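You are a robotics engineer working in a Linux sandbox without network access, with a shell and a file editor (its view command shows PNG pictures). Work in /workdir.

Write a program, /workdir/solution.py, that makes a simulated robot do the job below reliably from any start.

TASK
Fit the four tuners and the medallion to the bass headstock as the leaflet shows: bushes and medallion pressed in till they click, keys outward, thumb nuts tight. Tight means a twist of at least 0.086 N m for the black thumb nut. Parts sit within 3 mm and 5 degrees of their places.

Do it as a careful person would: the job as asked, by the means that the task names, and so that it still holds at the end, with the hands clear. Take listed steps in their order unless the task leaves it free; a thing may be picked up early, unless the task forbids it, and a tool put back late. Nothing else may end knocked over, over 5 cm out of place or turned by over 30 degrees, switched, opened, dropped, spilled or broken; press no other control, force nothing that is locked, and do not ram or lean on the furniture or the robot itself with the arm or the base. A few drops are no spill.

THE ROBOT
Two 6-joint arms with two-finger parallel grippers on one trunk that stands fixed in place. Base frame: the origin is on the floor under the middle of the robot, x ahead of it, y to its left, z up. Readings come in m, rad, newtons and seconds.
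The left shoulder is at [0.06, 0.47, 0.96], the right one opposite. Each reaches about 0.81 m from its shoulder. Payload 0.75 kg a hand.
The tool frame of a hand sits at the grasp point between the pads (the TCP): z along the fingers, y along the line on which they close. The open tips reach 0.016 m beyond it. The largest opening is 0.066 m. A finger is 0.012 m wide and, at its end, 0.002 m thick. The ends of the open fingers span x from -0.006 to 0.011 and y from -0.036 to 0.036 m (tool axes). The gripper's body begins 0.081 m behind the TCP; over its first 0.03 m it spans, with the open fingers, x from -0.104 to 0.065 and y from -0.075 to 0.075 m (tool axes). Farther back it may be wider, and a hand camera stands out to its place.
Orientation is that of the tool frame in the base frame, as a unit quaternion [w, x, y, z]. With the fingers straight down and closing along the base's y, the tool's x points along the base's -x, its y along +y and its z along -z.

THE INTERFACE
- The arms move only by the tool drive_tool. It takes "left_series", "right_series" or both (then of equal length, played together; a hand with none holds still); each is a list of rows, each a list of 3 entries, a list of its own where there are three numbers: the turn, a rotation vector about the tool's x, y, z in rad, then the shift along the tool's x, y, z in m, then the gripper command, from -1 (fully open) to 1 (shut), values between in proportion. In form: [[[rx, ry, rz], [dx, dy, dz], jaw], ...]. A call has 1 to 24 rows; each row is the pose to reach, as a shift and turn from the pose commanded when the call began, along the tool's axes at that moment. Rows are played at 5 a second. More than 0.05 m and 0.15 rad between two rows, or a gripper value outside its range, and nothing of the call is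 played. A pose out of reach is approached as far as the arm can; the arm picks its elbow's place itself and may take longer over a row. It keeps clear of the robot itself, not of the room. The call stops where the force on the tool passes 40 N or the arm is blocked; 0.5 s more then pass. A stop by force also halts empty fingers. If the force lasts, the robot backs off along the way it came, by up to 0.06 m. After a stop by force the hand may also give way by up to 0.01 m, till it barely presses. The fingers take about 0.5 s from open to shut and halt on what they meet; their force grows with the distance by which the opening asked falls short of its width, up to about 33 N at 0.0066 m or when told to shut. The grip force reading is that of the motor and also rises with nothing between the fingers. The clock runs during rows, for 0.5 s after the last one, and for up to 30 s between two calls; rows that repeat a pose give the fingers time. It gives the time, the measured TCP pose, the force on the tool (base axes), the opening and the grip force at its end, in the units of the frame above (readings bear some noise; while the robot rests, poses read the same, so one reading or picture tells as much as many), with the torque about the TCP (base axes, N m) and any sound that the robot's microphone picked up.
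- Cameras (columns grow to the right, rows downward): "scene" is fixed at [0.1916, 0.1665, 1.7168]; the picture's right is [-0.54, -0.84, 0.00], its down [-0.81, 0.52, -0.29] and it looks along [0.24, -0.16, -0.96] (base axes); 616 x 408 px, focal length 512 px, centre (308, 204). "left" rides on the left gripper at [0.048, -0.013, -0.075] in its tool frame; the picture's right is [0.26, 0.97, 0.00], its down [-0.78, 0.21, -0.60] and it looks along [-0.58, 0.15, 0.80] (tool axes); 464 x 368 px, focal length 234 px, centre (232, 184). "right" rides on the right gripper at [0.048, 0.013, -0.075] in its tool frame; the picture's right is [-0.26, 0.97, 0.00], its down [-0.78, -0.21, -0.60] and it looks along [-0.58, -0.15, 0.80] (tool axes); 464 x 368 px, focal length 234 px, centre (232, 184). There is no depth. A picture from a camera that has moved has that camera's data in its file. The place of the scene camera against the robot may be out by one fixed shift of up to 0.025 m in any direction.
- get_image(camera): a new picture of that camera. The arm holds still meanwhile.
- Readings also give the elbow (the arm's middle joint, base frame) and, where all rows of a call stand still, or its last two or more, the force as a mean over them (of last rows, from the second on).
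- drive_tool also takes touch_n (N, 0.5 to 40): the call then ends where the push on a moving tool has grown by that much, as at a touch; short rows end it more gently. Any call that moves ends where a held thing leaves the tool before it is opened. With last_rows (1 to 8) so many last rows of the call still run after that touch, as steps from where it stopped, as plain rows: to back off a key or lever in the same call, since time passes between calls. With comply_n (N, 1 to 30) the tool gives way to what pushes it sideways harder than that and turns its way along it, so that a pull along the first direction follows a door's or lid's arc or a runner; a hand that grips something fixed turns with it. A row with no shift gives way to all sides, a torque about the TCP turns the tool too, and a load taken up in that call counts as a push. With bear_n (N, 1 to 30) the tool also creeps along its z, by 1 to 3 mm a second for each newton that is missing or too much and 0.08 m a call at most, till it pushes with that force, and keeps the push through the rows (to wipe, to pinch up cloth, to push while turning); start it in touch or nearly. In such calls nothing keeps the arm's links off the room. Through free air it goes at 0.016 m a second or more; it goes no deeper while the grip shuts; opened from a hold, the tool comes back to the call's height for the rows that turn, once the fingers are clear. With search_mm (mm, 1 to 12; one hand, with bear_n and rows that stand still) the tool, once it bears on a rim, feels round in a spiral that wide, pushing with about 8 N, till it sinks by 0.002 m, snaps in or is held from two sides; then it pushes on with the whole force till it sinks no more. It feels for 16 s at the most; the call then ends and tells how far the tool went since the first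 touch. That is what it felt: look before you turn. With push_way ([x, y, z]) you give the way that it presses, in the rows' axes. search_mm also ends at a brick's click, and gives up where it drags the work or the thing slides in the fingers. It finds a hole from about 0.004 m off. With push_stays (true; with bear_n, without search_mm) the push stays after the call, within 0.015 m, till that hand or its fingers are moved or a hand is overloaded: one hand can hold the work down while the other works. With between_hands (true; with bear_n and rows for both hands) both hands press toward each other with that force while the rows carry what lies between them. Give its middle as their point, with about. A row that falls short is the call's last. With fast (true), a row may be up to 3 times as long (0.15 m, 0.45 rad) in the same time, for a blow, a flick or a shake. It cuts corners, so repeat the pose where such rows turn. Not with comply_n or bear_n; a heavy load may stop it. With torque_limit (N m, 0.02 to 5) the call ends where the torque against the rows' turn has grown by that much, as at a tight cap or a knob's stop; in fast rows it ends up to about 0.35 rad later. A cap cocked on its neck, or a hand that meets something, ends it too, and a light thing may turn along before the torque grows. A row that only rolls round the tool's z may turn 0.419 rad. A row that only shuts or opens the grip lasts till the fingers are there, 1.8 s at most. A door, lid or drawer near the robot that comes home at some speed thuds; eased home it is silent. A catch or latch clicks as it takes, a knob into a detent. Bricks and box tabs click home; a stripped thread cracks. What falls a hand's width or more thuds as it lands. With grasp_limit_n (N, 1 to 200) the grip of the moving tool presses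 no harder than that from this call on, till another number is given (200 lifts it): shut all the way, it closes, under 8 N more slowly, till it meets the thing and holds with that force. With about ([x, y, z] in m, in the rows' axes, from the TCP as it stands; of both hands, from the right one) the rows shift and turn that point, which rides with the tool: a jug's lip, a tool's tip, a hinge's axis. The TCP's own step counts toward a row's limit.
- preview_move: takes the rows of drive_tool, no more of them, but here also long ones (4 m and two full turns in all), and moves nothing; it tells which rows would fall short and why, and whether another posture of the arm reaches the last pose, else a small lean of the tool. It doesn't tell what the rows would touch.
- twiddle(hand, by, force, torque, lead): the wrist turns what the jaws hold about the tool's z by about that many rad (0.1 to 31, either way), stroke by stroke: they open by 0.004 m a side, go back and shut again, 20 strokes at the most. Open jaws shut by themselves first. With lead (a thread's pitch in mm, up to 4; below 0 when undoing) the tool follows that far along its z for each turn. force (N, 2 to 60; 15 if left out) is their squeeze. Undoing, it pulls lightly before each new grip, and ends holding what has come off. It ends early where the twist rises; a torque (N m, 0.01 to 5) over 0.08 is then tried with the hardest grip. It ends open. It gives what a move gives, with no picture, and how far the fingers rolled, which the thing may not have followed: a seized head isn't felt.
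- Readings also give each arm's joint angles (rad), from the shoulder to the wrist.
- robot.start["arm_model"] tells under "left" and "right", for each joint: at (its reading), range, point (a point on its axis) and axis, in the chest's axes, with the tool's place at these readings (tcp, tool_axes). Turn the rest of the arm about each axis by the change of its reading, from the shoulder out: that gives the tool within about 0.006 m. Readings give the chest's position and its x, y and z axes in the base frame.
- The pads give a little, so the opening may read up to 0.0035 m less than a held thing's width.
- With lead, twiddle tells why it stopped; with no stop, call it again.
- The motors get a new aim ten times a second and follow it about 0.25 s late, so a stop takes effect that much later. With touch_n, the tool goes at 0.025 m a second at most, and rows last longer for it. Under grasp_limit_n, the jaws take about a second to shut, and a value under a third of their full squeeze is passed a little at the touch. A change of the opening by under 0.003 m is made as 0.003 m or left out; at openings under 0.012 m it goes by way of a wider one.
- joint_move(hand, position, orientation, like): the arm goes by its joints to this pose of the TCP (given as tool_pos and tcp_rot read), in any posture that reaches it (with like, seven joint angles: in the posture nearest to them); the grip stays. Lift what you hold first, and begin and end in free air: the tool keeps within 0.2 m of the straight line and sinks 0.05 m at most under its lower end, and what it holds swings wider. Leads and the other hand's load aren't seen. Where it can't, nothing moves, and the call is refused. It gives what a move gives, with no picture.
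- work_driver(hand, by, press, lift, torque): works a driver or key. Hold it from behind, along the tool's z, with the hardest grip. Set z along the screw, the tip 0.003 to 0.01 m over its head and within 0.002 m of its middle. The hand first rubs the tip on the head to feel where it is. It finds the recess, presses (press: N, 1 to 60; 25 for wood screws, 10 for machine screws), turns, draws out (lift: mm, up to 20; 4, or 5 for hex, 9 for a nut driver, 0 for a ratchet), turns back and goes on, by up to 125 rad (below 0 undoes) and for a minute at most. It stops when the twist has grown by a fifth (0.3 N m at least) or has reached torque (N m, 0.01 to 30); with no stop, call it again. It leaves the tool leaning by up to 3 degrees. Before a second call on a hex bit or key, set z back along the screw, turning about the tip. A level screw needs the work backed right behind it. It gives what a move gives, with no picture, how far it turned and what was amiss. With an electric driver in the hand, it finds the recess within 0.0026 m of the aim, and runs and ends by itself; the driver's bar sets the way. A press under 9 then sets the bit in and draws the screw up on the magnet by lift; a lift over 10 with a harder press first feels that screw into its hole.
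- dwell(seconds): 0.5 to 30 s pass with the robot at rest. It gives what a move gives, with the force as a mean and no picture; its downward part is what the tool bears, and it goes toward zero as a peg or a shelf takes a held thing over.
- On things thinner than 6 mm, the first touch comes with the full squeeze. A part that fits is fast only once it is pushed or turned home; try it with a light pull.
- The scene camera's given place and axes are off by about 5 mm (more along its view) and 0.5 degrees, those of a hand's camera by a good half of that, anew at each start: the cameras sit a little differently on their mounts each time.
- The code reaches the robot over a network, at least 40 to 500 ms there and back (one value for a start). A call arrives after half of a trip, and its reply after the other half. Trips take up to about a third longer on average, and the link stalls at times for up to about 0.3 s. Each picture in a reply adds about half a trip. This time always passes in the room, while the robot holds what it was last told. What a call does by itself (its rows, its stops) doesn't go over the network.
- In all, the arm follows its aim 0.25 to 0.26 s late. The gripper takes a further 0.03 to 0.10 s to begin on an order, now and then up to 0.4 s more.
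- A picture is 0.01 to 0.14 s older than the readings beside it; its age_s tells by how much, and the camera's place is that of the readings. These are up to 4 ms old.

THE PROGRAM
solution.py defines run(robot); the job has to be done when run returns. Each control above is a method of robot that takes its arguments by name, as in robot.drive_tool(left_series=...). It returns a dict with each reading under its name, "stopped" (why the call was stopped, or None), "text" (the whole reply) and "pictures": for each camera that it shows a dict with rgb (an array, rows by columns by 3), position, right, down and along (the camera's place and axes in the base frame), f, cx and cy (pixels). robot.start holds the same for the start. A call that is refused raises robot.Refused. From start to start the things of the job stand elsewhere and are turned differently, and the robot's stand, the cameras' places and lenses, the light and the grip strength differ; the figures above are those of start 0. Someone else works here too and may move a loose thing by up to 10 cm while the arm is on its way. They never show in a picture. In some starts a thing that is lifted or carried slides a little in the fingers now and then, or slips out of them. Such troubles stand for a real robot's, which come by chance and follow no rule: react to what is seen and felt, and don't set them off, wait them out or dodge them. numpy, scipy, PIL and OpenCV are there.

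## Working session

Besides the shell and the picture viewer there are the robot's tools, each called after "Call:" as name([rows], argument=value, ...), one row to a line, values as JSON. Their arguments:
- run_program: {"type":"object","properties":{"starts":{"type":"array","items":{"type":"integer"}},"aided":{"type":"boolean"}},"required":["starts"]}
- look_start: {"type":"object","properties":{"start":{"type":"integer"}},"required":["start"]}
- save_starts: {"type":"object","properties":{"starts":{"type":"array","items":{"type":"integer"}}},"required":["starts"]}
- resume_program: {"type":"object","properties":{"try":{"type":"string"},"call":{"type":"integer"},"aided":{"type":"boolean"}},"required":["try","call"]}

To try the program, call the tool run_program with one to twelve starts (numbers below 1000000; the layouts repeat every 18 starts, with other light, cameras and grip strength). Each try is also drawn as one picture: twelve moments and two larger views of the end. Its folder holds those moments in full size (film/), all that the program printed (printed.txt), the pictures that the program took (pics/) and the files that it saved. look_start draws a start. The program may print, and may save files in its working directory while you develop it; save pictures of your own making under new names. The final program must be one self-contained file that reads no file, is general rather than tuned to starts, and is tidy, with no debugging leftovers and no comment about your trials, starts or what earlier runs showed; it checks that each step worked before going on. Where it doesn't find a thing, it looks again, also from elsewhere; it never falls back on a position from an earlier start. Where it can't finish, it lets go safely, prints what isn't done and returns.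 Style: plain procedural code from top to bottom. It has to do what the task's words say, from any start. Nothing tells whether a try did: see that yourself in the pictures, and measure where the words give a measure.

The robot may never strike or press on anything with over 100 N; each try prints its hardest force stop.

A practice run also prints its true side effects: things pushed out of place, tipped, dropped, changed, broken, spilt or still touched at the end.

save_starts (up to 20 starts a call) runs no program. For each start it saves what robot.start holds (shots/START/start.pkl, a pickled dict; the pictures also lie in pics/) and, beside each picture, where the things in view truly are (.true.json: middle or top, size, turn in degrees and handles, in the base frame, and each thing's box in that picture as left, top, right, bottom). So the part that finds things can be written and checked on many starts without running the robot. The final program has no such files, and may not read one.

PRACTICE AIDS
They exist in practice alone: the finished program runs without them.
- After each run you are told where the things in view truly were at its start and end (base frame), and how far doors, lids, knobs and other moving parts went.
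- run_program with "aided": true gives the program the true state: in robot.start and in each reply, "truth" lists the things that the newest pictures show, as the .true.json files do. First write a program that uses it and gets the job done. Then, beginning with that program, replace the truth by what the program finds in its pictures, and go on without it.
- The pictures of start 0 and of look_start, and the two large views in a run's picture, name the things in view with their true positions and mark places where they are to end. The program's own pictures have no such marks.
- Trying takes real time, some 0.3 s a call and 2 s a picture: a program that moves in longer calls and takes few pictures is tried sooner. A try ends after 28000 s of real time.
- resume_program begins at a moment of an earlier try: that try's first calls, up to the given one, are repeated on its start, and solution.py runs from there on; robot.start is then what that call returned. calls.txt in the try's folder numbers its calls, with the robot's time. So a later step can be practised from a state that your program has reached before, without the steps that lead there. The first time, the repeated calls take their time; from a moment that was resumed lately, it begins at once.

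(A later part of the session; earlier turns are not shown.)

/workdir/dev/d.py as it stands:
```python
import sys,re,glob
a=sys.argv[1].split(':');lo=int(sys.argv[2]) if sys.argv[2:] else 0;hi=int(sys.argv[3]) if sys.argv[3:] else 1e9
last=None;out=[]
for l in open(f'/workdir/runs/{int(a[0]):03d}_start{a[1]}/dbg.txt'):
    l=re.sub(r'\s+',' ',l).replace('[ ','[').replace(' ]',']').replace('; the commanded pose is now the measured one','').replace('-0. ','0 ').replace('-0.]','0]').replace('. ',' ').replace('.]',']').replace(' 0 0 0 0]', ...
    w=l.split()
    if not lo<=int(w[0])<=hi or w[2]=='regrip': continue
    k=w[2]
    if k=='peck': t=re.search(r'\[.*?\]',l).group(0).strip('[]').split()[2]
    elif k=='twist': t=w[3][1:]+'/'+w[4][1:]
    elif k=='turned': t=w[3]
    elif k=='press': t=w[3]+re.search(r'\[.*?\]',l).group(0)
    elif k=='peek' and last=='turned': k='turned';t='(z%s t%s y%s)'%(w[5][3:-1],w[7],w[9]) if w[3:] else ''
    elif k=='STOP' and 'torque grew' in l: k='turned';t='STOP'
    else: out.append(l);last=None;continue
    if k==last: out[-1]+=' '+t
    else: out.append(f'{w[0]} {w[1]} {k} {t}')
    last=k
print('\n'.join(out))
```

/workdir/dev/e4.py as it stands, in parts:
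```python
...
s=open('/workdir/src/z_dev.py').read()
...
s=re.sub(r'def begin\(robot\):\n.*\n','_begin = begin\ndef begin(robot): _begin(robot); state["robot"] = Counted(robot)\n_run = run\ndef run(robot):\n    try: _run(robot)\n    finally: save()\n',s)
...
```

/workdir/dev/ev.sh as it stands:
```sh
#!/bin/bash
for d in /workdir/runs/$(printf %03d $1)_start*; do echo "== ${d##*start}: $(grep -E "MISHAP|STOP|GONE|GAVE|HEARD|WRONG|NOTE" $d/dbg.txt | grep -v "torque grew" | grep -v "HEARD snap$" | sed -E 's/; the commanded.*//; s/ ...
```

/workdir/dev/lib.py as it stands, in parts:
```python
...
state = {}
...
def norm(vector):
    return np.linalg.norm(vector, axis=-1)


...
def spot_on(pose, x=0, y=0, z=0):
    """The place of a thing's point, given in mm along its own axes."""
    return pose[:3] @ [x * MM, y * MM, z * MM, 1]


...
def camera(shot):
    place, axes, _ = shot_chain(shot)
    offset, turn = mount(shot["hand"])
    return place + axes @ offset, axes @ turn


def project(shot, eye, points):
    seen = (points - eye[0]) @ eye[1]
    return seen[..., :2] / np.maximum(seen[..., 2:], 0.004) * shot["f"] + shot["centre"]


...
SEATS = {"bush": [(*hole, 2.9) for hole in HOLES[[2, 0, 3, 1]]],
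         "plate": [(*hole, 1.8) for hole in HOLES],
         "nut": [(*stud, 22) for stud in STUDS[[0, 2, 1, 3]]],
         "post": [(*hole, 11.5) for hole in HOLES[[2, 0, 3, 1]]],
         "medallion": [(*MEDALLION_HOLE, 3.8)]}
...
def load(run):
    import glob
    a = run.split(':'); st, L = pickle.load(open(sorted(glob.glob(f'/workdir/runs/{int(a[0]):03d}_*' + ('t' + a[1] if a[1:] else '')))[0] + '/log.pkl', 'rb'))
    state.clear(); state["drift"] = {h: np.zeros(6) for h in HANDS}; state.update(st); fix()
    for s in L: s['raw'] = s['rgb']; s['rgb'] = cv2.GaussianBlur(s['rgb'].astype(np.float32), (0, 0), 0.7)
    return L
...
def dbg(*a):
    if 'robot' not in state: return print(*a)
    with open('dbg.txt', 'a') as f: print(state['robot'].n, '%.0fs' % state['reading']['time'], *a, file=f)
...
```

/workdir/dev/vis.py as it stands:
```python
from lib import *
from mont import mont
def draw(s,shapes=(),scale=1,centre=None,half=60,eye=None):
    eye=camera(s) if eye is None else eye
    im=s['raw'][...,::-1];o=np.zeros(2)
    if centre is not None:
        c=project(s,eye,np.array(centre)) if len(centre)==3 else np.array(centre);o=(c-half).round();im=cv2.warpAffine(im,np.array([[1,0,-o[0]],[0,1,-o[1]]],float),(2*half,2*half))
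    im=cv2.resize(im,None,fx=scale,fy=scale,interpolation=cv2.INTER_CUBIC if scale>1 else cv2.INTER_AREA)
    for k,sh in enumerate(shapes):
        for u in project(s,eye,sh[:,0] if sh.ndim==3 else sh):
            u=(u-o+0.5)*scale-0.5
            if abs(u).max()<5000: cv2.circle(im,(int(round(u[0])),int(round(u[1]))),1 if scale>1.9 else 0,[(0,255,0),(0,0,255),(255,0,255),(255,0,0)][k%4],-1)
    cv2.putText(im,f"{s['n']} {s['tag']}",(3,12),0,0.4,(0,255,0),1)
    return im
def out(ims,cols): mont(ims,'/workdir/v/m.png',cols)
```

```bash
cd /workdir; dev/ev.sh 73 6 2>&1 | cut -c1-260; python dev/d.py 73:131 1560 1760 | cut -c1-200 | head -50; echo; python dev/d.py 73:132 1037 1215 | cut -c1-200
```

```text
== 131: 213 NOTE tilted [ 2.67 -2.76 -2.5 ]|498 NOTE tilted [ 3.07 -0.78 -2.22]|1542 NOTE tilted [ 1.58 3.04 -4.69]|1597 NOTE tilted [ 4. 3.13 -3.44]|1607 NOTE askew|1617 NOTE square True|
== 132: 253 NOTE tilted [ 2.23 -3.96 -4.01]|316 STOP row 2 (left): 40 N |1061 STOP row 10 (right): left the tool|1069 NOTE askew|1079 NOTE square False|1153 MISHAP the nut is not on its stud|
== 133: 211 NOTE tilted [ 2.29 -2.97 -4.29]|
== 134: 
== 135: 376 NOTE tilted [ 4.3 1.27 -0.28]|
== 136: 
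== 137: 
== 138: 
== 139: 
== 140: 
== 141: 274 STOP row 2 (left): 40 N |872 NOTE tilted [ 4. -3.51 -1.88]|
== 142: 
1560 2515s peck -2.3 -2.4 -2.7 -2.6 -2.7 -2.3 -2.3 -2.3 -2.6 -2.6 -2.7
1571 2529s hold [-0.3 -0.2 0 0 0 -0.1] 0.36 tilt 1.9 gap 0.0182
1571 2529s askew 1.1
1573 2531s hold [-0.3 -0.2] 0.38 tilt 0.5 gap 0.0182
1573 2531s head [0.6 -0.1 0 0 0 -0.2] 0.56
1574 2532s peck -1.4 -2.9 -2.7 -2.8 -2.9 -2.7 -2.8 -2.7 -2.6 -2.6 -2.6 -2.6 -2.9 -2.9 -2.9 -2.9 -2.9 -2.8 -2.9 -2.8 -2.9 -2.8 -2.8 -2.8
1597 2563s NOTE tilted [4 3.13 -3.44]
1598 2563s hold [0 -0.1 0 0 0 -0.2] 0.39 tilt 4.6 gap 0.0182
1598 2563s askew 2.7
1607 2572s head [-0.5 0.1 0 0 0 -0.2] 0.5
1607 2572s sight3 [-1.2 -3.2 1.7 0 0 0] 0.48
1607 2572s placed 0.48
1607 2572s NOTE askew
1617 2586s NOTE square True
1626 2595s head [-0.3 -0.2 0 0 0 -0.2] 0.51
1626 2595s sight3 [-1 -3.1 1.4 0 0 0] 0.48
1626 2595s placed 0.48
1626 2595s NOTE askew
1634 2605s NOTE square True
1643 2614s head [-0.3 0 0 0 0 -0.1] 0.52
1643 2614s sight3 [-1.8 -3.2 3.4 0 0 0] 0.48
1643 2614s placed 0.48
1643 2614s NOTE askew
1656 2631s NOTE square True
1660 2635s head [0 -0.1 0 0 0 -0.4] 0.45
1665 2642s peck 2.2 0.2 0.5 0.4 -0.8 -1.6 -2.9
1671 2650s over [1 -0.1 -2.9] F [11 -1 -2] gap 0.0
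1676 2657s peck -2.4 -4.1
1677 2658s over [-0.9 0.5 -4.1] F [-1 0 -1] gap 0.0
1684 2668s peck -2.2 -5.8
1685 2670s over [-1.3 0.4 -5.8] F [-1 0 -2] gap 0.0
1689 2675s peck 0.7 -1.1 -2.1 -3.7
1692 2679s over [0.1 -0.4 -3.7] F [11 -1 -1] gap 0.0
1702 2690s head [-0.8 -0.4] 0.52
1702 2690s sight3 [-0.8 4.2 0.5 0 0 0] 0.11
1702 2690s placed 0.11
1702 2690s NOTE askew
1709 2700s NOTE square False

1037 1942s CHECKPOINT nut
1044 1954s head [-0.1 0.5 -0.1 0 0 -0.2] 0.74
1044 1954s sight3 [-0.4 0 0 0 0 0.2] 0.88
1044 1954s placed 0.88
1052 1970s sight3 [0.1 -1.4 -0.7 0 0 0] 0.74
1052 1970s FETCH nut right lean 27
1055 1974s sight1 [0.4 0.2] 0.83
1056 1976s at [0.3 0.5 0] F [-2 0 -1] gap 0.0339
1058 1978s hold [0.2 0.8] 0.83 tilt 0.0 gap 0.0164
1061 1984s STOP stopped in row 10 (right hand): the held thing left the tool
1061 1984s MISHAP stopped in row 10 (right hand): the held thing left the tool
1069 1995s head [-0.1 0.1 -0.2 0 0 -0.1] 0.73
1069 1995s sight3 [0.2 0.3 -4.2 0 0 0] 0.19
1069 1995s placed 0.19
1069 1995s NOTE askew
1079 2015s NOTE square False
1110 2062s SURVEY {'nut': [[-181, -249]]}
1117 2071s sight3 [-0.1 -3.6 -11.5 0 0 0] 0.65
1117 2071s FETCH nut right lean 27
1120 2076s sight1 [1 0.1] 0.87
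1122 2080s at [0.2 0.5 0.2] F [0 0 0] gap 0.0339
1124 2081s hold [1.3 2.1] 0.81 tilt 0.0 gap 0.0097
1125 2085s held [0.8 -0.2 72.7] F [0 -1 -1] gap 0.0097
1128 2090s hold [0.7 -0.3] 0.55 tilt 0.1 gap 0.0097
1128 2090s head [0.7 -0.6 -0.2 0 0 -0.2] 0.77
1129 2092s peck 3.8 1.6 -0.8 -5.1
1133 2097s hold [0.2 -0.1] 0.65 tilt 0.1 gap 0.0097
1133 2097s askew 0.7
1142 2109s head [0.1 -0.3 -0.2 0 0 -0.1] 0.73
1142 2109s sight3 [-0.3 1.6 -1.5 0 0 0] 0.55
1142 2109s placed 0.55
1145 2116s head [0.2 0.6 -0.1 0 0 -0.1] 0.8
1153 2131s MISHAP the nut is not on its stud
1162 2146s head [0.2 0.7 -0.2 0 0 -0.1] 0.79
1162 2146s sight3 [0 -1.4 -3.1 0 0 0] 0.59
1162 2146s placed 0.59
1164 2149s head [1 -0.9 0 0 0 -0.2] 0.81
1170 2161s MISHAP the nut is not on its stud
1179 2176s head [0.3 0.9 -0.3 0 0 0] 0.8
1179 2176s sight3 [-0.1 -1.3 -1.3 0 0 0] 0.53
1179 2176s placed 0.53
1181 2178s head [0.2 0.3 -0.2 0 0 -0.1] 0.81
1188 2193s MISHAP the nut is not on its stud
1197 2207s head [0.4 0.5 -0.2 0 0 0] 0.8
1197 2207s sight3 [0.8 0 -3.2 0 0 0] 0.53
1197 2207s placed 0.53
1199 2210s head [0.3 0.6 -0.2 0 0 0] 0.8
1208 2227s MISHAP the nut is not on its stud
```

```bash
cd /workdir/dev; cat > /tmp/v.py <<'EOF'
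from vis import *
L=load('73:131')
S=[s for s in L if 1480<=s['n']<=1640]
print([s['n'] for s in S])
c=spot_on(state['head'],*SEATS['medallion'][0])
out([draw(s,(),3,c,50) for s in S[:20]],5)
EOF
PYTHONPATH=. python /tmp/v.py
```

```text
Traceback (most recent call last):
  File "/tmp/v.py", line 1, in <module>
    from vis import *
  File "/workdir/dev/vis.py", line 1, in <module>
    from lib import *
  File "/workdir/dev/lib.py", line 2, in <module>
    import cv2
ModuleNotFoundError: No module named 'cv2'
```

View /workdir/v/m.png

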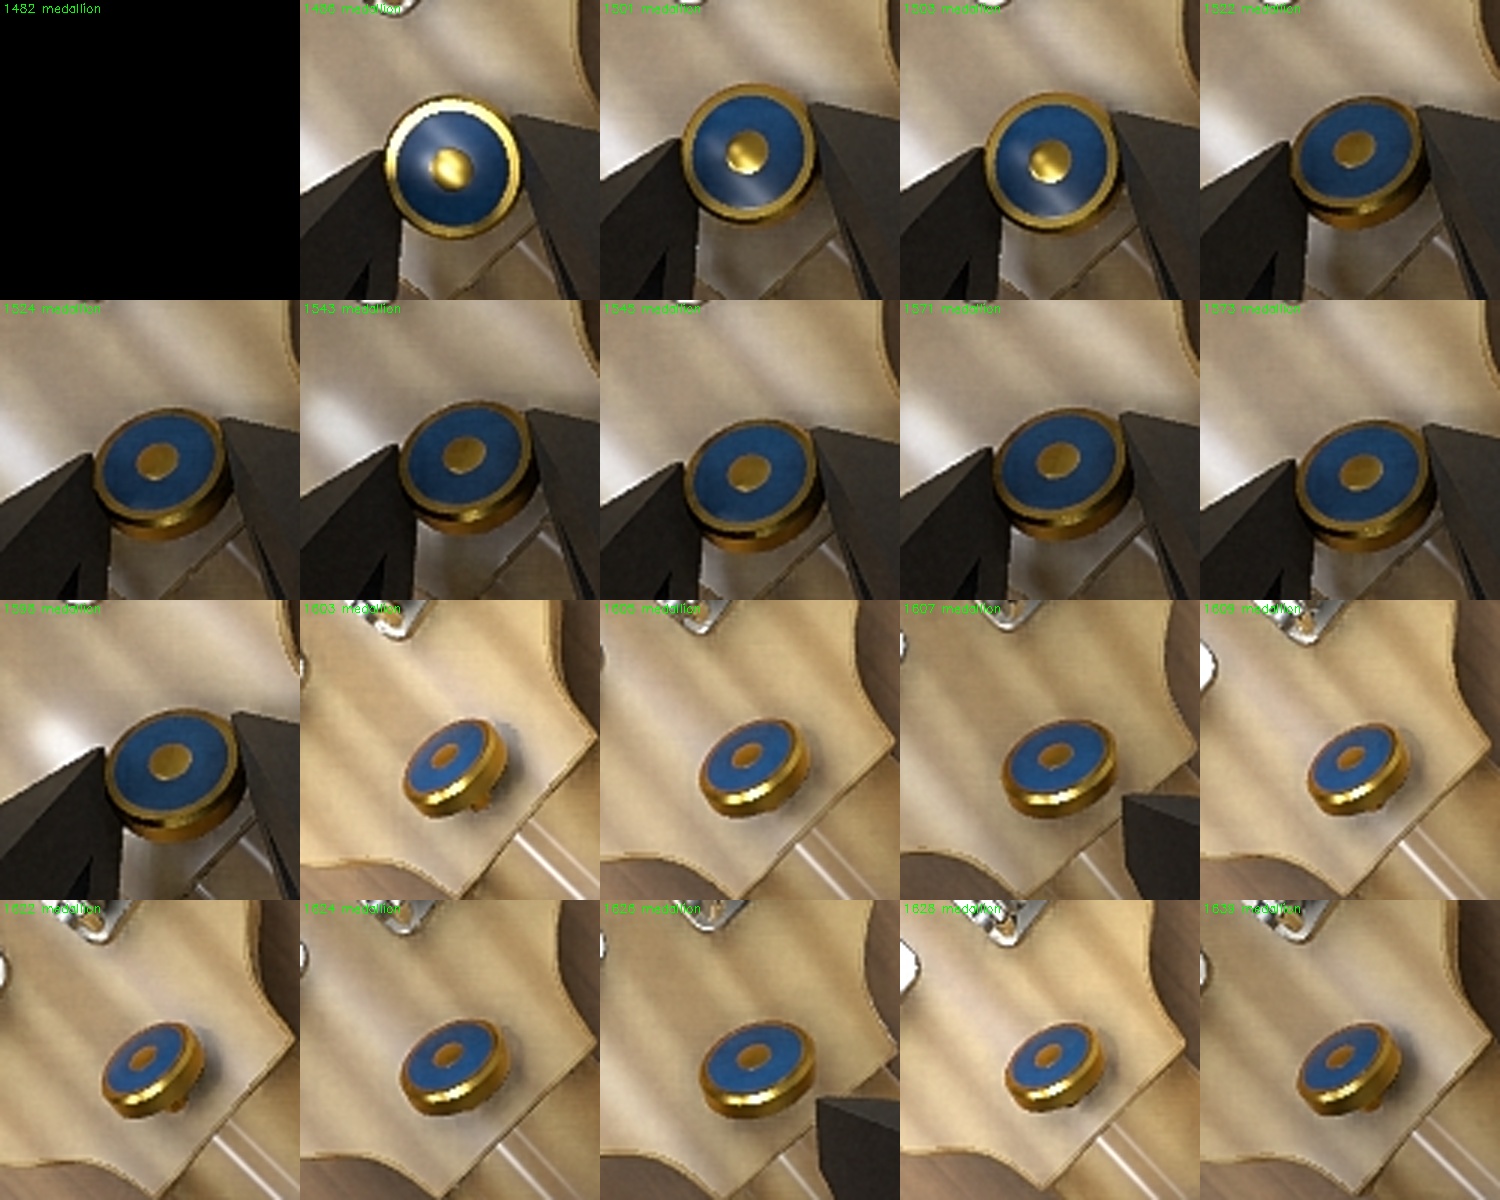

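```bash
cd /workdir; cat > /tmp/s.py <<'EOF'
import glob,re
n=0
for d in sorted(glob.glob('/workdir/runs/0[5-7]*_start*')):
    try: T=open(d+'/dbg.txt').read().split('\n')
    except: continue
    kind=None;fn=0;full=any('CHECKPOINT medallion' in l or 'GAVE' in l for l in T) and any('CHECKPOINT survey' in l for l in T);n+=full
    cnt={}
    for i,l in enumerate(T):
        w=l.split()
        if 'CHECKPOINT' in l: ck=w[3]
        if 'FETCH' in l: kind=w[3];fn=int(w[0]);cnt[kind]=cnt.get(kind,0)+1
        if 'STOP' in l and 'left the tool' in l:
            print(d[14:],ck,cnt.get(ck),'call',w[0],'+%d'%(int(w[0])-fn),re.search(r'row \d+',l).group(0),'|',T[i-1].split()[2], 'DONE' if any('DONE' in x for x in T) else '')
print(n)
EOF
python /tmp/s.py; for d in runs/068_start* runs/073_start*; do n=$(grep "FETCH medallion" $d/dbg.txt | head -1 | cut -d' ' -f1); [ -n "$n" ] && echo "${d##*start} $(grep "FETCH medallion" $d/dbg.txt | head -1 | cut -d' ' -f5-) $(python dev/d.py ${d:6:2}:${d##*start} $n $((n+40)) | grep -E "peck|hold" | sed -n 2,4p | cut -d' ' -f3- | sed 's/tilt.*//' | tr '\n' '|')"; done
```

```text
051_start28 bush None call 345 +345 row 3 | TEST 
051_start28 bush None call 404 +404 row 3 | TEST 
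051_start28 bush None call 450 +450 row 3 | TEST 
051_start28 bush None call 484 +484 row 3 | TEST 
051_start28 bush None call 498 +498 row 3 | TEST 
051_start28 bush None call 533 +533 row 3 | TEST 
051_start28 bush None call 580 +580 row 3 | TEST 
051_start28 bush None call 641 +641 row 3 | TEST 
051_start28 bush None call 733 +733 row 3 | TEST 
051_start28 bush None call 780 +780 row 3 | TEST 
051_start28 bush None call 874 +874 row 3 | TEST 
052_start23 bush 1 call 141 +76 row 4 | sight1 
053_start25 bush 4 call 369 +222 row 1 | over 
053_start25 bush 4 call 388 +241 row 1 | over 
053_start25 bush 4 call 435 +288 row 1 | shut7 
053_start25 bush 4 call 453 +306 row 1 | shut7 
053_start25 bush 4 call 474 +327 row 1 | over 
053_start25 bush 4 call 502 +355 row 1 | shut7 
053_start28 bush 5 call 253 +64 row 1 | shut7 
053_start28 bush 5 call 310 +121 row 1 | over 
053_start28 bush 5 call 327 +138 row 1 | over 
053_start28 bush 5 call 388 +199 row 1 | shut16 
053_start28 bush 5 call 409 +220 row 1 | shut7 
055_start28 bush None call 417 +417 row 2 | TEST 
056_start28 bush None call 651 +651 row 3 | TEST 
063_start32 plate 4 call 1199 +28 row 5 | hold DONE
063_start33 plate 2 call 414 +31 row 4 | hold 
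063_start33 nut 1 call 787 +168 row 18 | regrip 
063_start33 nut 1 call 796 +177 row 12 | regrip 
063_start33 nut 1 call 842 +223 row 17 | regrip 
063_start33 nut 1 call 953 +334 row 8 | regrip 
063_start33 nut 1 call 1025 +406 row 18 | regrip 
063_start33 nut 1 call 1044 +425 row 17 | regrip 
063_start33 nut 1 call 1085 +466 row 24 | regrip 
063_start33 nut 1 call 1127 +508 row 24 | regrip 
063_start33 nut 1 call 1138 +519 row 18 | regrip 
063_start33 nut 1 call 1147 +528 row 19 | regrip 
063_start33 nut 1 call 1179 +560 row 19 | regrip 
063_start33 nut 1 call 1193 +574 row 13 | regrip 
063_start33 nut 1 call 1209 +590 row 13 | regrip 
063_start33 nut 1 call 1330 +711 row 15 | regrip 
063_start33 nut 1 call 1379 +760 row 19 | regrip 
063_start33 nut 1 call 1388 +769 row 15 | regrip 
063_start33 nut 1 call 1452 +833 row 15 | regrip 
063_start33 nut 1 call 1495 +876 row 14 | regrip 
063_start33 nut 1 call 1503 +884 row 15 | regrip 
063_start33 nut 1 call 1514 +895 row 17 | regrip 
063_start33 nut 1 call 1549 +930 row 16 | regrip 
063_start34 nut 3 call 1061 +123 row 18 | regrip DONE
063_start34 nut 3 call 1084 +146 row 18 | regrip DONE
063_start39 nut 3 call 1194 +75 row 22 | regrip 
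063_start39 nut 3 call 1269 +150 row 18 | regrip 
063_start39 nut 3 call 1280 +161 row 18 | regrip 
063_start39 nut 3 call 1289 +170 row 18 | regrip 
063_start39 nut 3 call 1336 +217 row 23 | regrip 
063_start39 nut 3 call 1351 +232 row 24 | regrip 
063_start39 nut 3 call 1361 +242 row 14 | regrip 
063_start39 nut 3 call 1371 +252 row 15 | regrip 
063_start39 nut 3 call 1380 +261 row 7 | regrip 
063_start39 nut 3 call 1389 +270 row 19 | regrip 
063_start39 nut 3 call 1429 +310 row 23 | regrip 
063_start39 nut 3 call 1438 +319 row 17 | regrip 
063_start39 nut 3 call 1484 +365 row 24 | regrip 
063_start39 nut 3 call 1508 +389 row 22 | regrip 
063_start39 nut 3 call 1521 +402 row 21 | regrip 
063_start39 nut 3 call 1532 +413 row 5 | regrip 
063_start39 nut 3 call 1576 +457 row 16 | regrip 
063_start39 nut 3 call 1605 +486 row 21 | regrip 
063_start39 nut 3 call 1666 +547 row 3 | regrip 
063_start39 nut 3 call 1682 +563 row 10 | regrip 
063_start39 nut 3 call 1693 +574 row 3 | regrip 
063_start39 nut 3 call 1761 +642 row 24 | regrip 
063_start39 nut 3 call 1771 +652 row 20 | regrip 
063_start39 nut 3 call 1785 +666 row 20 | regrip 
063_start39 nut 3 call 1796 +677 row 8 | regrip 
063_start39 nut 3 call 1839 +720 row 24 | regrip 
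063_start39 nut 3 call 1857 +738 row 8 | regrip 
063_start39 nut 3 call 1865 +746 row 16 | regrip 
063_start39 nut 3 call 1877 +758 row 21 | regrip 
063_start39 nut 3 call 1888 +769 row 8 | regrip 
063_start39 nut 3 call 1898 +779 row 12 | regrip 
063_start39 nut 3 call 1914 +795 row 15 | regrip 
063_start39 nut 3 call 1952 +833 row 24 | regrip 
063_start39 nut 3 call 1961 +842 row 20 | regrip 
063_start39 nut 3 call 1971 +852 row 14 | regrip 
063_start39 nut 3 call 1983 +864 row 20 | regrip 
063_start39 nut 3 call 2020 +901 row 6 | regrip 
063_start39 nut 3 call 2053 +934 row 1 | head 
063_start39 nut 3 call 2093 +974 row 23 | regrip 
063_start39 nut 3 call 2102 +983 row 18 | regrip 
063_start39 nut 3 call 2113 +994 row 8 | regrip 
063_start39 nut 3 call 2128 +1009 row 7 | regrip 
063_start39 nut 3 call 2140 +1021 row 7 | regrip 
063_start39 nut 3 call 2164 +1045 row 15 | regrip 
063_start42 nut 4 call 928 +9 row 11 | hold 
066_start100 plate 6 call 598 +10 row 3 | at 
066_start103 plate 2 call 607 +98 row 10 | NOTE DONE
066_start107 plate 2 call 450 +16 row 4 | hold DONE
066_start107 nut 3 call 1042 +98 row 24 | regrip DONE
067_start101 plate 2 call 159 +37 row 4 | hold DONE
067_start105 plate 3 call 195 +15 row 6 | hold DONE
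067_start113 plate 2 call 128 +14 row 6 | hold DONE
068_start120 plate 4 call 501 +30 row 6 | hold DONE
068_start121 plate 4 call 540 +31 row 4 | hold DONE
068_start121 post 4 call 1534 +17 row 5 | hold DONE
068_start121 post 5 call 1587 +10 row 6 | hold DONE
068_start124 post 1 call 1101 +10 row 6 | hold DONE
068_start125 plate 4 call 519 +33 row 5 | hold DONE
073_start132 nut 9 call 1061 +9 row 10 | hold 
48
119 right lean 26 hold [0 -0.1] 0.93 |peck 2.2 1.1 -0.4 0.1 -0.9 -3.9|hold [0 0] 0.92 |
120 right lean 22 hold [0 0] 0.93 |peck 3.5 2.8 3.1 2.1 -0.6 -0.2 -0.3 -1.1 -3 -4.5|hold [0 0 0 0 0 0.1] 0.92 |
121 right lean 21 hold [0 0] 0.89 |peck 1.1 1 0.9 1 0.3 -1.7 -4.2|hold [0 0] 0.9 |
122 right lean 24 hold [0 -0.1] 0.89 |peck 4.1 2.2 0.1 -0.7 -0.8 -2.1 -3 -3.4 -4|hold [0 0.1] 0.92 |
123 right lean 24 hold [-0.1 -0.2] 0.91 |peck 0.9 -1.1 -0.8 -1.5 -5.2|hold [0.2 0.2] 0.92 |
124 right lean 21 hold [0 0] 0.97 |peck 3.3 0.3 -0.6 -2.1 -2.9 -2.8 -3.8|hold [0 0] 0.95 |
125 right lean 25 hold [0 0] 0.93 |peck 3.4 0.7 0 -1.3 -2.5 -4.4|hold [0.2 -0.1] 0.93 |
126 right lean 22 hold [0 -0.1] 0.89 |peck 0.8 0.6 -1.3 -0.2 -2.2 -2.7 -4.7|hold [0.1 0.1] 0.95 |
127 right lean 25 hold [0 -0.1] 0.89 |peck 0.5 0.7 0.7 0.8 0.1 -3.7 -4.3|hold [0 0] 0.92 |
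128 right lean 23 hold [0 0] 0.94 |peck 2.6 0.8 0.3 1.1 -2.1 1.8 1.8 -3.6 -4.4|hold [0 0 0 0 0 -0.1] 0.98 |
129 right lean 23 hold [0 0] 0.89 |peck 3.1 3.8 3.5 -0.8 0 -0.8 -3.7 -4.8|hold [0 0] 0.86 |
130 right lean 22 hold [0 0] 0.9 |peck 2.6 0.4 0 -2.3 -4.4|hold [0 0] 0.97 |
131 right lean 21 hold [0 0] 0.91 |peck 5 5.1 0.4 0.5 0.2 0.1 0 0.1 0 -0.1 0.1 -0.1 -0.2 -0.2|hold [0.2 0.7] 0.87 |
133 right lean 23 hold [-0.1 -0.1] 0.91 |peck 3.4 -0.7 1 0.5 -1.3 -3.7 -5.1|hold [-0.1 0] 0.93 |
134 right lean 23 hold [-0.1 -0.1] 0.93 |peck 1.2 0 0.3 -1.2 -0.5 -1.1 -4.5|hold [0 0.1] 0.95 |
135 right lean 22 hold [0 0] 0.89 |peck -1.6 -3.6 -5.3|hold [0 0] 0.89 |
136 right lean 22 hold [0 0 0 0 0 0.1] 0.91 |peck 6 0.6 -3.2 -3.1 -3.4 -3.4 -3.4 -3.3 -3.4 -2.4 -3.5 -3.5 -3.4 -3.2|hold [0 0 0 0 0 0.1] 0.95 |
137 right lean 26 hold [0 0] 0.91 |peck -0.1 -0.4 -2.4 -2.9 -4.3|hold [0 0] 0.9 |
138 right lean 22 hold [0 0] 0.93 |peck 1.7 0.6 -3.2 -3.5 -4.3|hold [0 -0.1] 0.89 |
139 right lean 21 hold [0 -0.2] 0.9 |peck 3.3 3.2 1.2 1.3 -0.4 -2.5 -3.2 -4.7|hold [0 0.1] 0.95 |
140 right lean 23 hold [0 0] 0.91 |peck 0.6 -4.4|hold [0 0] 0.9 |
141 right lean 24 hold [0 0] 0.97 |peck 2.9 0.1 -1 -0.8 -1.5 -4.3|hold [0 0] 0.97 |
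142 right lean 21 hold [0 -0.1] 0.91 |peck 1.4 0.2 0.2 -0.4 -3.1 -3.4 -4.5|hold [0.1 0 0 0 0 0.2] 0.9 |
```

```bash
cd /workdir; cat src/a_kin.py src/c_see.py
```

```text
"""Fits the bushes, tuner plates, thumb nuts, string posts and the medallion to the bass headstock."""
import cv2
import numpy as np
from scipy.interpolate import CubicSpline
from scipy.spatial.transform import Rotation

MM = 0.001
DEG = np.pi / 180
UP = np.array([0.0, 0.0, 1.0])
HANDS = ("left", "right")

# ---------------------------------------------------------------- the arms

SHOULDER = {"left": np.array([0.06, 0.47, 0.96]), "right": np.array([0.06, -0.47, 0.96])}
SIDE = {"left": 1, "right": -1}
JOINT_SIGNS = {"left": np.array([-1, 1, 1, -1, 1, -1]), "right": np.ones(6)}
UPPER_ARM = np.array([0.0595, 0.0, 0.3])
FOREARM = 0.3
HAND_LENGTH = 0.1997
REACH = 0.592
EASY_REACH = 0.57
STIFFNESS = np.array([300, 230, 200, 60, 70, 20])
FULL_GAP = 0.066

# Points of the tool frame: between the fingertips' middles, their rear corners, the spots
# with which they press when they lean, the pads' ends, and the underside of a leaning hand's body.
TIP = np.array([3.5, 0, 15.8]) * MM
HEEL = np.array([-0.5, 0, 15.8]) * MM
SOLE = np.array([-2.7, 0, 15.2]) * MM
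PAD = np.array([3.3, 0, 13]) * MM
HUMP = np.array([-104, 0, -95]) * MM

state = {}


def rot_y(angle):
    c, s = np.cos(angle), np.sin(angle)
    return np.array([[c, 0, s], [0, 1, 0], [-s, 0, c]])


def rot_z(angle):
    c, s = np.cos(angle), np.sin(angle)
    return np.array([[c, -s, 0], [s, c, 0], [0, 0, 1]])


def rot(vector):
    return cv2.Rodrigues(np.array(vector, float))[0]


def rotvec(matrix):
    return Rotation.from_matrix(matrix).as_rotvec()


def norm(vector):
    return np.linalg.norm(vector, axis=-1)


def wrap(angle):
    return (angle + np.pi) % (2 * np.pi) - np.pi


def other_than(hand):
    return HANDS[hand == "left"]


def chain(hand, q):
    """The TCP's place and axes at the joint angles q, and its Jacobian."""
    frames = [rot_z(q[0])]
    for turn, angle in zip((rot_y, rot_y, rot_z, rot_y, rot_z), q[1:]):
        frames.append(frames[-1] @ turn(angle))
    elbow = SHOULDER[hand] + frames[1] @ UPPER_ARM
    wrist = elbow + frames[2][:, 2] * FOREARM
    place = wrist + frames[5][:, 2] * HAND_LENGTH
    axes = np.array([frame[:, k] for frame, k in zip(frames, (2, 1, 1, 2, 1, 2))])
    pivots = np.array([SHOULDER[hand], SHOULDER[hand], elbow, wrist, wrist, wrist])
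    return place, frames[5], np.vstack([np.cross(axes, place - pivots).T, axes.T])


def forward(hand, q):
    return chain(hand, q)[:2]


def wrist_of(hand, place, axes):
    return place - axes[:, 2] * HAND_LENGTH - SHOULDER[hand]


def inverse(hand, place, axes):
    wrist = wrist_of(hand, place, axes)
    upper, crank = norm(UPPER_ARM), np.arctan2(UPPER_ARM[0], UPPER_ARM[2])
    bend = np.arccos(np.clip((wrist @ wrist - upper**2 - FOREARM**2) / (2 * upper * FOREARM), -1, 1))
    waist = np.arctan2(wrist[1], wrist[0])
    lift = (np.arctan2(norm(wrist[:2]), wrist[2]) - crank
            - np.arctan2(FOREARM * np.sin(bend), upper + FOREARM * np.cos(bend)))
    m = (rot_z(waist) @ rot_y(lift + bend + crank)).T @ axes
    return np.array([waist, lift, bend + crank, np.arctan2(m[1, 2], m[0, 2]),
                     np.arccos(np.clip(m[2, 2], -1, 1)), np.arctan2(m[2, 1], -m[2, 0])])


def bearing(hand, place):
    return np.arctan2(place[1] - SHOULDER[hand][1], place[0] - SHOULDER[hand][0])


def attitude(heading, lean, roll):
    """Tool axes: fingers down, leaning by lean toward heading, rolled about themselves."""
    return rot_z(heading) @ rot_y(np.pi - lean) @ rot_z(roll)


def flipped(hand, place, lean):
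    """The working attitude: leaning outward with the camera outermost, where it looks straight down."""
    return attitude(bearing(hand, place) - SIDE[hand] * 16 * DEG, lean, np.pi)


# ---------------------------------------------------------------- shapes
# A shape is a list of edge points, each with its outward normal, its tangent and the colour
# in which the inside exceeds the outside. A thing's pose is a 4 x 4 matrix.

BRIGHT = np.array([0.4, 0.5, 0.1])
DARK = -BRIGHT
ANY = np.zeros(3)


def curve(points, tangents, z, tint):
    """A level outline in mm, running anticlockwise round its inside."""
    tangents = np.c_[tangents / norm(tangents)[:, None], np.zeros(len(points))]
    points = np.c_[points, np.full(len(points), z)] * MM
    return np.stack([points, np.cross(tangents, UP), tangents, np.tile(tint, (len(points), 1))], 1)


def ring(radius, tint, centre=(0, 0), z=0, count=32):
    angles = np.arange(count) * 2 * np.pi / count
    spokes = np.c_[np.cos(angles), np.sin(angles)]
    return curve(centre + spokes * radius, spokes[:, ::-1] * [-1, 1] * radius, z, tint)


def line(a, b, tint, z=0, count=12):
    return curve(np.linspace(a, b, count), np.tile(np.subtract(b, a), (count, 1)), z, tint)


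def smooth_outline(points, tint, z=0):
    lengths = np.r_[0, np.cumsum(norm(np.diff(points, axis=0)))]
    spline, along = CubicSpline(lengths, points), np.arange(2, lengths[-1] - 2, 3)
    return curve(spline(along), spline(along, 1), z, tint)


def pose_at(place, axes=np.eye(3)):
    return np.block([[axes, np.reshape(place, (3, 1))], [np.zeros(3), 1]])


def posed(shape, pose):
    result = shape.copy()
    result[:, :3] = shape[:, :3] @ pose[:3, :3].T
    result[:, 0] += pose[:3, 3]
    return result


def spot_on(pose, x=0, y=0, z=0):
    """The place of a thing's point, given in mm along its own axes."""
    return pose[:3] @ [x * MM, y * MM, z * MM, 1]


def turn_of(pose):
    return np.arctan2(pose[1, 0], pose[0, 0])


def moved(pose, step):
    """A pose shifted by the first three numbers and turned about its origin by the last three."""
    return pose_at(spot_on(pose) + step[:3], rot(step[3:]) @ pose[:3, :3])


HOLES = np.array([[21, 25], [21, -45], [-21, 45], [-21, -25]])
HOLE_RADIUS = 8.85
MEDALLION_HOLE = np.array([0, -87])
HEAD_OUTLINE = smooth_outline([
    (-21, -104.2), (-22.7, -93.9), (-26.5, -86.5), (-33.8, -80.1), (-38.7, -72.5), (-41.1, -62.5), (-41.9, -50),
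    (-42.4, -25), (-42.6, 0), (-42.6, 30), (-42.9, 50), (-43, 60), (-42.3, 68.8), (-39.7, 76.2), (-34.5, 80.8),
    (-26.3, 82.5), (-15.1, 80.7), (-3.7, 80.2), (6.2, 81.8), (16.2, 83.6), (27.5, 82.4), (34.4, 79.8), (39.6, 74.9),
    (42.1, 68.7), (43.1, 60), (42.9, 50), (42.6, 30), (42.6, 0), (42.6, -25), (42.3, -50), (41.6, -62.5),
    (38.9, -72.8), (33.2, -81), (26.4, -87), (22.6, -94), (20.9, -104.2)], ANY)
HOLE_RINGS = {tuple(hole): ring(HOLE_RADIUS, DARK, hole) for hole in HOLES}
HOLE_RINGS[tuple(MEDALLION_HOLE)] = ring(2.8, DARK, MEDALLION_HOLE, count=12)
ALL_HOLES = np.concatenate(list(HOLE_RINGS.values()))
BARE_HEAD = np.r_[HEAD_OUTLINE, ALL_HOLES]

STUD_OFFSET = 23.05
STUD_HEIGHT = 14
WORM = (0, -16.5, 6.5)
KEY_EDGE = np.array([(-14, 4), (-11, 9.6), (-6.5, 14.6), (0, 16.5), (7, 13.6), (11.8, 7.3)])
KEY_MIDDLE = np.array([49, -16.5, 7.5])
KEY_OUTLINE = smooth_outline(np.r_[KEY_EDGE * [1, -1], [(13.3, 0)], KEY_EDGE[::-1]], ANY)
KEY = np.r_[KEY_OUTLINE, line((-33, -2.2), (-18, -2.2), ANY, -1, 8), line((-18, 2.2), (-33, 2.2), ANY, -1, 8)]
PLATE = np.concatenate([
    line((15, -10), (15, 28), ANY, count=16), line((11, 32), (-11, 32), ANY), line((-15, 28), (-15, -10), ANY, count=16),
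    ring(9.2, ANY), ring(2.65, ANY, (0, STUD_OFFSET), count=12), posed(KEY_OUTLINE, pose_at(KEY_MIDDLE * MM))])

FINGER_EDGES = [((8.8, 3.38, 13.18), (14.98, 16.34, -16.9), 20),
                ((-2.61, 0.39, 11.63), (-24.25, 6.45, -46.97), 28),
                ((5.8, 0.04, 15.9), (1.26, 0.03, 15.7), 4)]
FINGER_BODIES = [[(8.2, 0, 16), (8.2, 2.2, 16), (-1.2, 0, 16), (-28, 7.5, -57), (20, 5.4, -38), (19.5, 25.8, -39),
                  (20, 34, -57), (20, 7, -57)],
                 [(x, y, z) for y in (6, 24.5) for x, z in ((20, -37), (26, -42), (29.6, -47.5), (29.5, -53), (15, -75))]]


def finger_shape(gap):
    rows = []
    for side in (1, -1):
        for a, b, count in FINGER_EDGES:
            for point in np.linspace(a, b, count):
                rows.append([(point + [0, gap / 2 / MM, 0]) * MM, point - [3, 4, -15], np.subtract(b, a), DARK]
                            * np.array([[1, side, 1]] * 3 + [[1, 1, 1]]))
    rows = np.array(rows)
    rows[:, 1:3] /= norm(rows[:, 1:3])[..., None]
    return rows


# ---------------------------------------------------------------- pictures

def mount(hand):
    """The place and axes of a hand's camera in the tool frame."""
    errors = state["errors"][hand]
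    along = np.array([-0.5766, 0.1545 * SIDE[hand], 0.8023])
    right = np.cross(along, UP) / norm(along[:2])
    return ([0.048, -0.0128 * SIDE[hand], -0.075] + errors[6:9],
            rot(errors[9:]) @ np.array([right, np.cross(along, right), along]).T)


def take(hand):
    picture = listen(state["robot"].get_image(camera=hand))["pictures"][hand]
    return {"hand": hand, "q": read_joints(hand), "gap": float(reading(hand, "finger_gap")), "slack": np.zeros(6),
            "rgb": cv2.GaussianBlur(np.asarray(picture["rgb"], np.float32), (0, 0), 0.7),
            "f": picture["f"], "centre": np.array([picture["cx"], picture["cy"]]) - 0.5}


def shot_chain(shot):
    return chain(shot["hand"], shot["q"] + state["errors"][shot["hand"]][:6] + shot["slack"])


def camera(shot):
    place, axes, _ = shot_chain(shot)
    offset, turn = mount(shot["hand"])
    return place + axes @ offset, axes @ turn


def project(shot, eye, points):
    seen = (points - eye[0]) @ eye[1]
    return seen[..., :2] / np.maximum(seen[..., 2:], 0.004) * shot["f"] + shot["centre"]


def on_level(shot, pixels, z):
    """Where the rays through some pixels meet the height z."""
    origin, axes = camera(shot)
    rays = np.c_[(pixels - shot["centre"]) / shot["f"], np.ones(len(pixels))] @ axes.T
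    return origin + rays * (z - origin[2]) / np.minimum(rays[:, 2:], -0.05)


def sample(image, pixels, how=cv2.INTER_LINEAR):
    return cv2.remap(image, pixels.astype(np.float32), None, how)


def clear_view(shot):
    """A mask of the pixels that the fingers leave free."""
    free = np.ones(shot["rgb"].shape[:2], np.uint8)
    for side in (1, -1):
        for body in FINGER_BODIES:
            corners = (np.array(body) * MM + [0, shot["gap"] / 2, 0]) * [1, side, 1]
            pixels = project(shot, mount(shot["hand"]), corners)
            cv2.fillConvexPoly(free, cv2.convexHull(pixels.round().astype(np.int32)), 0)
    return cv2.erode(free, np.ones((5, 5), np.uint8), borderValue=0)


def outline_pixels(shot, eye, shape):
    """A shape's points in a picture, with their outward normals there."""
    pixels = project(shot, eye, shape[:, 0])
    across = (project(shot, eye, shape[:, 0] + shape[:, 2] * 1e-4) - pixels)[:, ::-1] * [1, -1]
    outward = project(shot, eye, shape[:, 0] + shape[:, 1] * 1e-4) - pixels
    return pixels, across * (np.sign(np.sum(across * outward, 1)) / (norm(across) + 1e-12))[:, None]


def trace(shot, eye, shape, reach, free):
    """Seeks each point's edge within reach pixels: gives the points found, their pixels and their normals."""
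    pixels, normals = outline_pixels(shot, eye, shape)
    steps = np.arange(-reach - 1, reach + 1.01, 0.25)
    grid = pixels[:, None] + normals[:, None] * steps[:, None]
    colours = sample(shot["rgb"], grid, cv2.INTER_CUBIC)
    drop = colours[:, :-6] - colours[:, 6:]
    tints = shape[:, 3]
    strength = np.where(tints.any(1)[:, None], np.einsum("nsc,nc->ns", drop, tints), norm(drop) * 0.6)
    peak = strength[:, 1:-1].argmax(1) + 1
    before, best, after = (strength[np.arange(len(peak)), peak + k] for k in (-1, 0, 1))
    shift = steps[peak + 3] + 0.125 * (before - after) / np.minimum(before - 2 * best + after, -1e-9)
    found = (best >= before) & (best >= after) & (best > 6) & sample(free, grid, cv2.INTER_NEAREST).all(1)
    return found, (pixels + normals * shift[:, None])[found], normals[found]


def misfit(shot, eye, points, pixels, normals):
    """How far points lie off their edges, in pixels, and how that grows as they shift."""
    seen = (points - eye[0]) @ eye[1]
    slope = np.c_[normals, -np.sum(normals * seen[:, :2], 1) / seen[:, 2]] * shot["f"] / seen[:, 2:]
    return np.sum((project(shot, eye, points) - pixels) * normals, 1), slope @ eye[1].T


def about(origin, points, slope):
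    """How the misfit grows as the points shift together and turn about origin."""
    return np.c_[slope, np.cross(points - origin, slope)]


def trust(miss):
    """Weights that leave stray edges out of a fit."""
    scale = max(0.3, 2 * np.median(abs(miss))) if len(miss) else 1
    return 4 / (1 + (miss / scale)**2)
```

```bash
cd /workdir; cat src/e_survey.py; grep -n "^def \|^[A-Z_]* =" src/d_cal.py src/h_plate.py | cut -c1-150
```

```text
# ---------------------------------------------------------------- looking round

def reaching(hand, place, least=0.0, point=np.zeros(3), reach=EASY_REACH):
    """The working attitude with the least lean that brings a point of the tool to a place."""
    for lean in np.arange(least, 50 * DEG, DEG):
        axes = flipped(hand, place, lean)
        if norm(wrist_of(hand, place - axes @ point, axes)) <= reach:
            break
    return axes


def in_view(hand, distance, column=0.0):
    """The point of the tool frame that the camera shows just beyond the fingertips, at a distance."""
    offset, view = mount(hand)
    return offset + view @ [column, -0.37, 0.93] * distance


def viewpoint(hand, target, distance, lean=25 * DEG, turn=0.0, column=0.0):
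    """The joint angles at which the camera shows target just beyond the fingertips."""
    point = in_view(hand, distance, column)
    for extra in np.arange(0, 40 * DEG, DEG):
        axes = flipped(hand, target, lean + extra) @ rot_z(SIDE[hand] * turn)
        place = target - axes @ point
        axes = flipped(hand, place, lean + extra) @ rot_z(SIDE[hand] * turn)
        if norm(wrist_of(hand, target - axes @ point, axes)) <= REACH:
            break
    return inverse(hand, target - axes @ point, axes)


def look_at(hand, *view):
    call_in(hand)
    swing(hand, *forward(hand, viewpoint(hand, *view)), gap=FULL_GAP)
    return take(hand)


def look_across(hand, target, distance):
    """Takes three shots of a target between which only the first joint turns, so that they show heights truly."""
    call_in(hand)
    middle, shots = viewpoint(hand, target, distance), []
    step = np.eye(6)[0] * 0.2 * distance / norm((target - SHOULDER[hand])[:2])
    for count in (-1.3, -1, 0, 1):
        swing(hand, *forward(hand, middle + count * step), gap=FULL_GAP)
        if count >= -1:
            shots.append(take(hand))
    return shots


def look_from_side(hand, target):
    """Brings a hand's camera to where it sees the other hand's fingers from the side when they are at target."""
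    lean = flipped(other_than(hand), target, np.pi / 2)[:, 2]
    axes = attitude(np.arctan2(lean[1], lean[0]) - SIDE[hand] * np.pi / 2, 62 * DEG, np.pi)
    swing(hand, target - axes @ in_view(hand, 0.19), axes, gap=FULL_GAP)


def park(hand):
    """Moves a hand up and aside, out of the other's way."""
    place = SHOULDER[hand] + [0.34, -0.14 * SIDE[hand], 0.02]
    swing(hand, place, flipped(hand, place, 10 * DEG))


def call_in(hand):
    """Makes room for a hand."""
    if state["at work"] != hand:
        park(state["at work"])
    state["at work"] = hand


SEARCH_PLACES = np.array([(x, y, 0.99) for x in (0.48, 0.43, 0.52, 0.35) for y in (0.12, 0.17, 0.07, 0.24, 0.0, -0.08)])
HEAD_VIEWS = [(0.23, 22, 0, 0), (0.2, 40, 0, 0), (0.19, 25, 0, 0.4), (0.19, 25, 0, -0.4), (0.19, 10, 60, 0),
              (0.17, 0, 0, 0), (0.15, 28, 0, 0), (0.15, 12, 0, 0)]


def first_view(hand):
    """A shot that shows the headstock's holes, or None."""
    call_in(hand)
    for attempt, place in enumerate(SEARCH_PLACES):
        if "head" in state:
            shot = look_at(hand, spot_on(state["head"]), 0.24 - 0.02 * (attempt % 4), 27 * DEG, 0, 0.2 * np.sin(attempt))
        else:
            swing(hand, place, reaching(hand, place, 28 * DEG, reach=REACH))
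            shot = take(hand)
        calibrate_mount(hand, [shot])
        if mark_holes(shot):
            return shot
    return None


def slack_in(shot):
    """How far the joints have given way in the posture of a shot of the bare headstock."""
    rough = sweep([shot], BARE_HEAD, spot_on(state["head"]), 0.02, [turn_of(state["head"])])[0]
    seen = refine([shot], ALL_HOLES, rough, np.repeat([5 * MM, 1.5 * DEG], 3), (5, 3, 2, 2))
    pose = state["head"] @ np.linalg.inv(seen) @ pose_at(*shot_chain(shot)[:2])
    dbg('SIDE', P6(seen, state["head"]), match([shot], posed(BARE_HEAD, seen)))
    return wrap(inverse(shot["hand"], spot_on(pose), pose[:3, :3]) - shot["q"] - state["errors"][shot["hand"]][:6])


def find_headstock():
    """Finds the headstock and calibrates both arms on it."""
    shots, side_shots = [], []
    for hand in HANDS:
        own = [first_view(hand)]
        if own[0] is None:
            raise RuntimeError("the headstock is not to be seen")
        shots += own
        for distance, lean, turn, column in HEAD_VIEWS:
            adjust(shots)
            own.append(look_at(hand, spot_on(state["head"]), distance, lean * DEG, turn * DEG, column))
            if mark_holes(own[-1]):
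                shots.append(own[-1])
        set_gap(hand, 22 * MM)
        calibrate_mount(hand, own[::-1] + [take(hand)])
        adjust(shots)
        look_from_side(hand, spot_on(state["head"], z=45))
        side_shots.append(take(hand))
    state["head"] = max(state["head"], state["head"] @ pose_at(np.zeros(3), rot_z(np.pi)),
                        key=lambda pose: match(shots, posed(BARE_HEAD, pose)))
    calibrate_arms(shots)
    for shot in side_shots:
        state["side slack"][shot["hand"]] = slack_in(shot)
    dbg('CAL', P6(state["head"], pose_at([0.533, 0.063, 0.784])), np.array([np.median(abs(s['miss'])) for s in shots]), state['errors']['left'][:6] / DEG, state['errors']['right'][:6] / DEG)


def edge_directions(image):
    """How clearly each pixel lies on an edge, as a complex number at twice the angle of the edge's normal."""
    slope = (cv2.Sobel(image, -1, 1, 0) + 1j * cv2.Sobel(image, -1, 0, 1)) / 8
    return np.sum(slope**2, 2) / (np.sum(abs(slope)**2, 2) + 60)


def edges_at(shot, pixels):
    if "edges" not in shot:
        edges = edge_directions(shot["rgb"])
        shot["edges"] = np.dstack([edges.real, edges.imag])
    return sample(shot["edges"], pixels) @ [1, 1j]


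def match(shots, shape):
    """How well the edges in some shots run along a placed shape, where it is in view: 1 at the best."""
    total, count = 0, 0
    for shot in shots:
        pixels, normals = outline_pixels(shot, camera(shot), shape)
        free = sample(clear_view(shot), pixels[None], cv2.INTER_NEAREST)
        total += np.sum(free * edges_at(shot, pixels[None]) * (normals @ [1, -1j])**2).real
        count += max(free.sum(), 0.4 * len(shape))
    return total / count


def sweep(shots, shape, centre, radius, turns=(0.0,), count=1):
    """The poses near centre, and at its height, at which a shape best matches the edges in some shots."""
    pitch = max(0.5 * MM, 0.8 * norm(centre - camera(shots[0])[0]) / shots[0]["f"])
    size = norm(shape[:, 0, :2]).max()
    half = int((radius + size) / pitch) + 6
    grid = centre + np.dstack([*np.meshgrid(*[np.arange(-half, half + 1)] * 2), np.zeros((2 * half + 1,) * 2)]) * pitch
    views = []
    for shot in shots:
        pixels = project(shot, camera(shot), grid)
        free = cv2.erode(sample(clear_view(shot), pixels, cv2.INTER_NEAREST), np.ones((3, 3)))
        views.append((shot, camera(shot), edge_directions(sample(shot["rgb"], pixels, cv2.INTER_CUBIC)) * free))
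    best, best_turn = np.full(grid.shape[:2], -np.inf), np.zeros(grid.shape[:2])
    for turn in turns:
        model, score = posed(shape, pose_at(centre, rot_z(turn))), 0
        for shot, eye, edges in views:
            flat = on_level(shot, project(shot, eye, model[:, 0]), centre[2]) - centre
            cells = (flat[:, :2] / pitch).round().astype(int)
            span = abs(cells).max()
            stencil = np.zeros((2 * span + 1,) * 2, np.complex64)
            np.add.at(stencil, (cells[:, 1] + span, cells[:, 0] + span), (model[:, 1, :2] @ [1, 1j])**2)
            score += cv2.filter2D(edges.real, -1, stencil.real) + cv2.filter2D(edges.imag, -1, stencil.imag)
        best_turn[score > best] = turn
        best = np.maximum(best, score)
    best[norm(grid - centre) > radius] = -np.inf
    found = []
    while len(found) < count and best.max() > -np.inf:
        cell = np.unravel_index(best.argmax(), best.shape)
        found.append(pose_at(grid[cell], rot_z(best_turn[cell])))
        best[norm(grid - grid[cell]) < min(size, 0.02)] = -np.inf
    return found


RESTING = np.r_[3 * MM, 3 * MM, 0.03 * MM, 0.05 * DEG, 0.05 * DEG, 5 * DEG]


def refine(shots, shape, pose, doubt=RESTING, reaches=(3, 2, 1.5)):
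    """Fits a thing's pose to its edges in some shots, starting from a pose that is about right."""
    change, doubt = np.zeros(6), np.array(doubt)**-2.0
    views = [(shot, camera(shot), clear_view(shot)) for shot in shots]
    for reach in reaches:
        matrix, pull, model = np.diag(doubt), doubt * change, posed(shape, moved(pose, change))
        for shot, eye, free in views:
            found, pixels, normals = trace(shot, eye, model, reach, free)
            miss, slope = misfit(shot, eye, model[found, 0], pixels, normals)
            rows = about(spot_on(pose) + change[:3], model[found, 0], slope)
            matrix += rows.T * trust(miss) @ rows
            pull += rows.T * trust(miss) @ miss
        change -= np.linalg.solve(matrix, pull)
    return moved(pose, change)
src/d_cal.py:5:def calibrate_mount(hand, shots):
src/d_cal.py:31:def dark_spots(shot):
src/d_cal.py:46:def spot_head(shot):
src/d_cal.py:71:def adjust(shots):
src/d_cal.py:104:def match_holes(shot):
src/d_cal.py:117:def mark_holes(shot):
src/d_cal.py:132:def calibrate_arms(shots):
src/h_plate.py:5:EYE = (0, STUD_OFFSET, -1.8)
src/h_plate.py:6:STUD_TOP = (0, STUD_OFFSET, STUD_HEIGHT - 1.8)
src/h_plate.py:9:def plate_grip(along, heading, lean, side=0.0):
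src/h_plate.py:16:def strain(hand, pose):
src/h_plate.py:25:def risk(hand, pose):
src/h_plate.py:32:def grasp_plate(hand, pose, grip):
src/h_plate.py:55:def beside_head(place):
src/h_plate.py:62:def is_tucked(pose):
src/h_plate.py:67:def pull_out(hand, pose):
src/h_plate.py:86:def seek_tucked_plate(hand):
src/h_plate.py:103:def restage(hand, pose, final_grip):
src/h_plate.py:131:def final_plate_grip(hand, seat):
src/h_plate.py:137:def lay_plate(hand, seat, held):
src/h_plate.py:157:def put_plate(kind, seat):
```

```bash
cd /workdir/dev; cat > /tmp/v.py <<'EOF'
from vis import *
L=load('73:132')
c=spot_on(state['head'],-181,-249,-35)
S=[s for s in L if 1100<=s['n']<=1124]
print([s['n'] for s in S])
ims=[draw(s,(),1) for s in S[1:4]]
L=load('63:42')
S=[s for s in L if 928<=s['n']<=1100]
c=np.array([0.36,-0.2,0.745])
S.sort(key=lambda s:norm(project(s,camera(s),c)-[232,150]))
ims+=[draw(s,(),1) for s in S[:3]]
out(ims,3)
EOF
PYTHONPATH=.:$PYTHONPATH python /tmp/v.py
```

```text
[1101, 1104, 1106, 1108, 1110, 1113, 1115, 1117, 1120, 1124]Traceback (most recent call last):
  File "/tmp/v.py", line 7, in <module>
    L=load('63:42')
  File "/workdir/dev/lib.py", line 1726, in load
    a = run.split(':'); st, L = pickle.load(open(sorted(glob.glob(f'/workdir/runs/{int(a[0]):03d}_*' + ('t' + a[1] if a[1:] else '')))[0] + '/log.pkl', 'rb'))
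                                            ~~~~^^^^^^^^^^^^^^^^^^^^^^^^^^^^^^^^^^^^^^^^^^^^^^^^^^^^^^^^^^^^^^^^^^^^^^^^^^^^^^^^^^^^^^^^^^^^^^^^^^^^^^^^^^^^^
FileNotFoundError: [Errno 2] No such file or directory: '/workdir/runs/063_start42/log.pkl'
```

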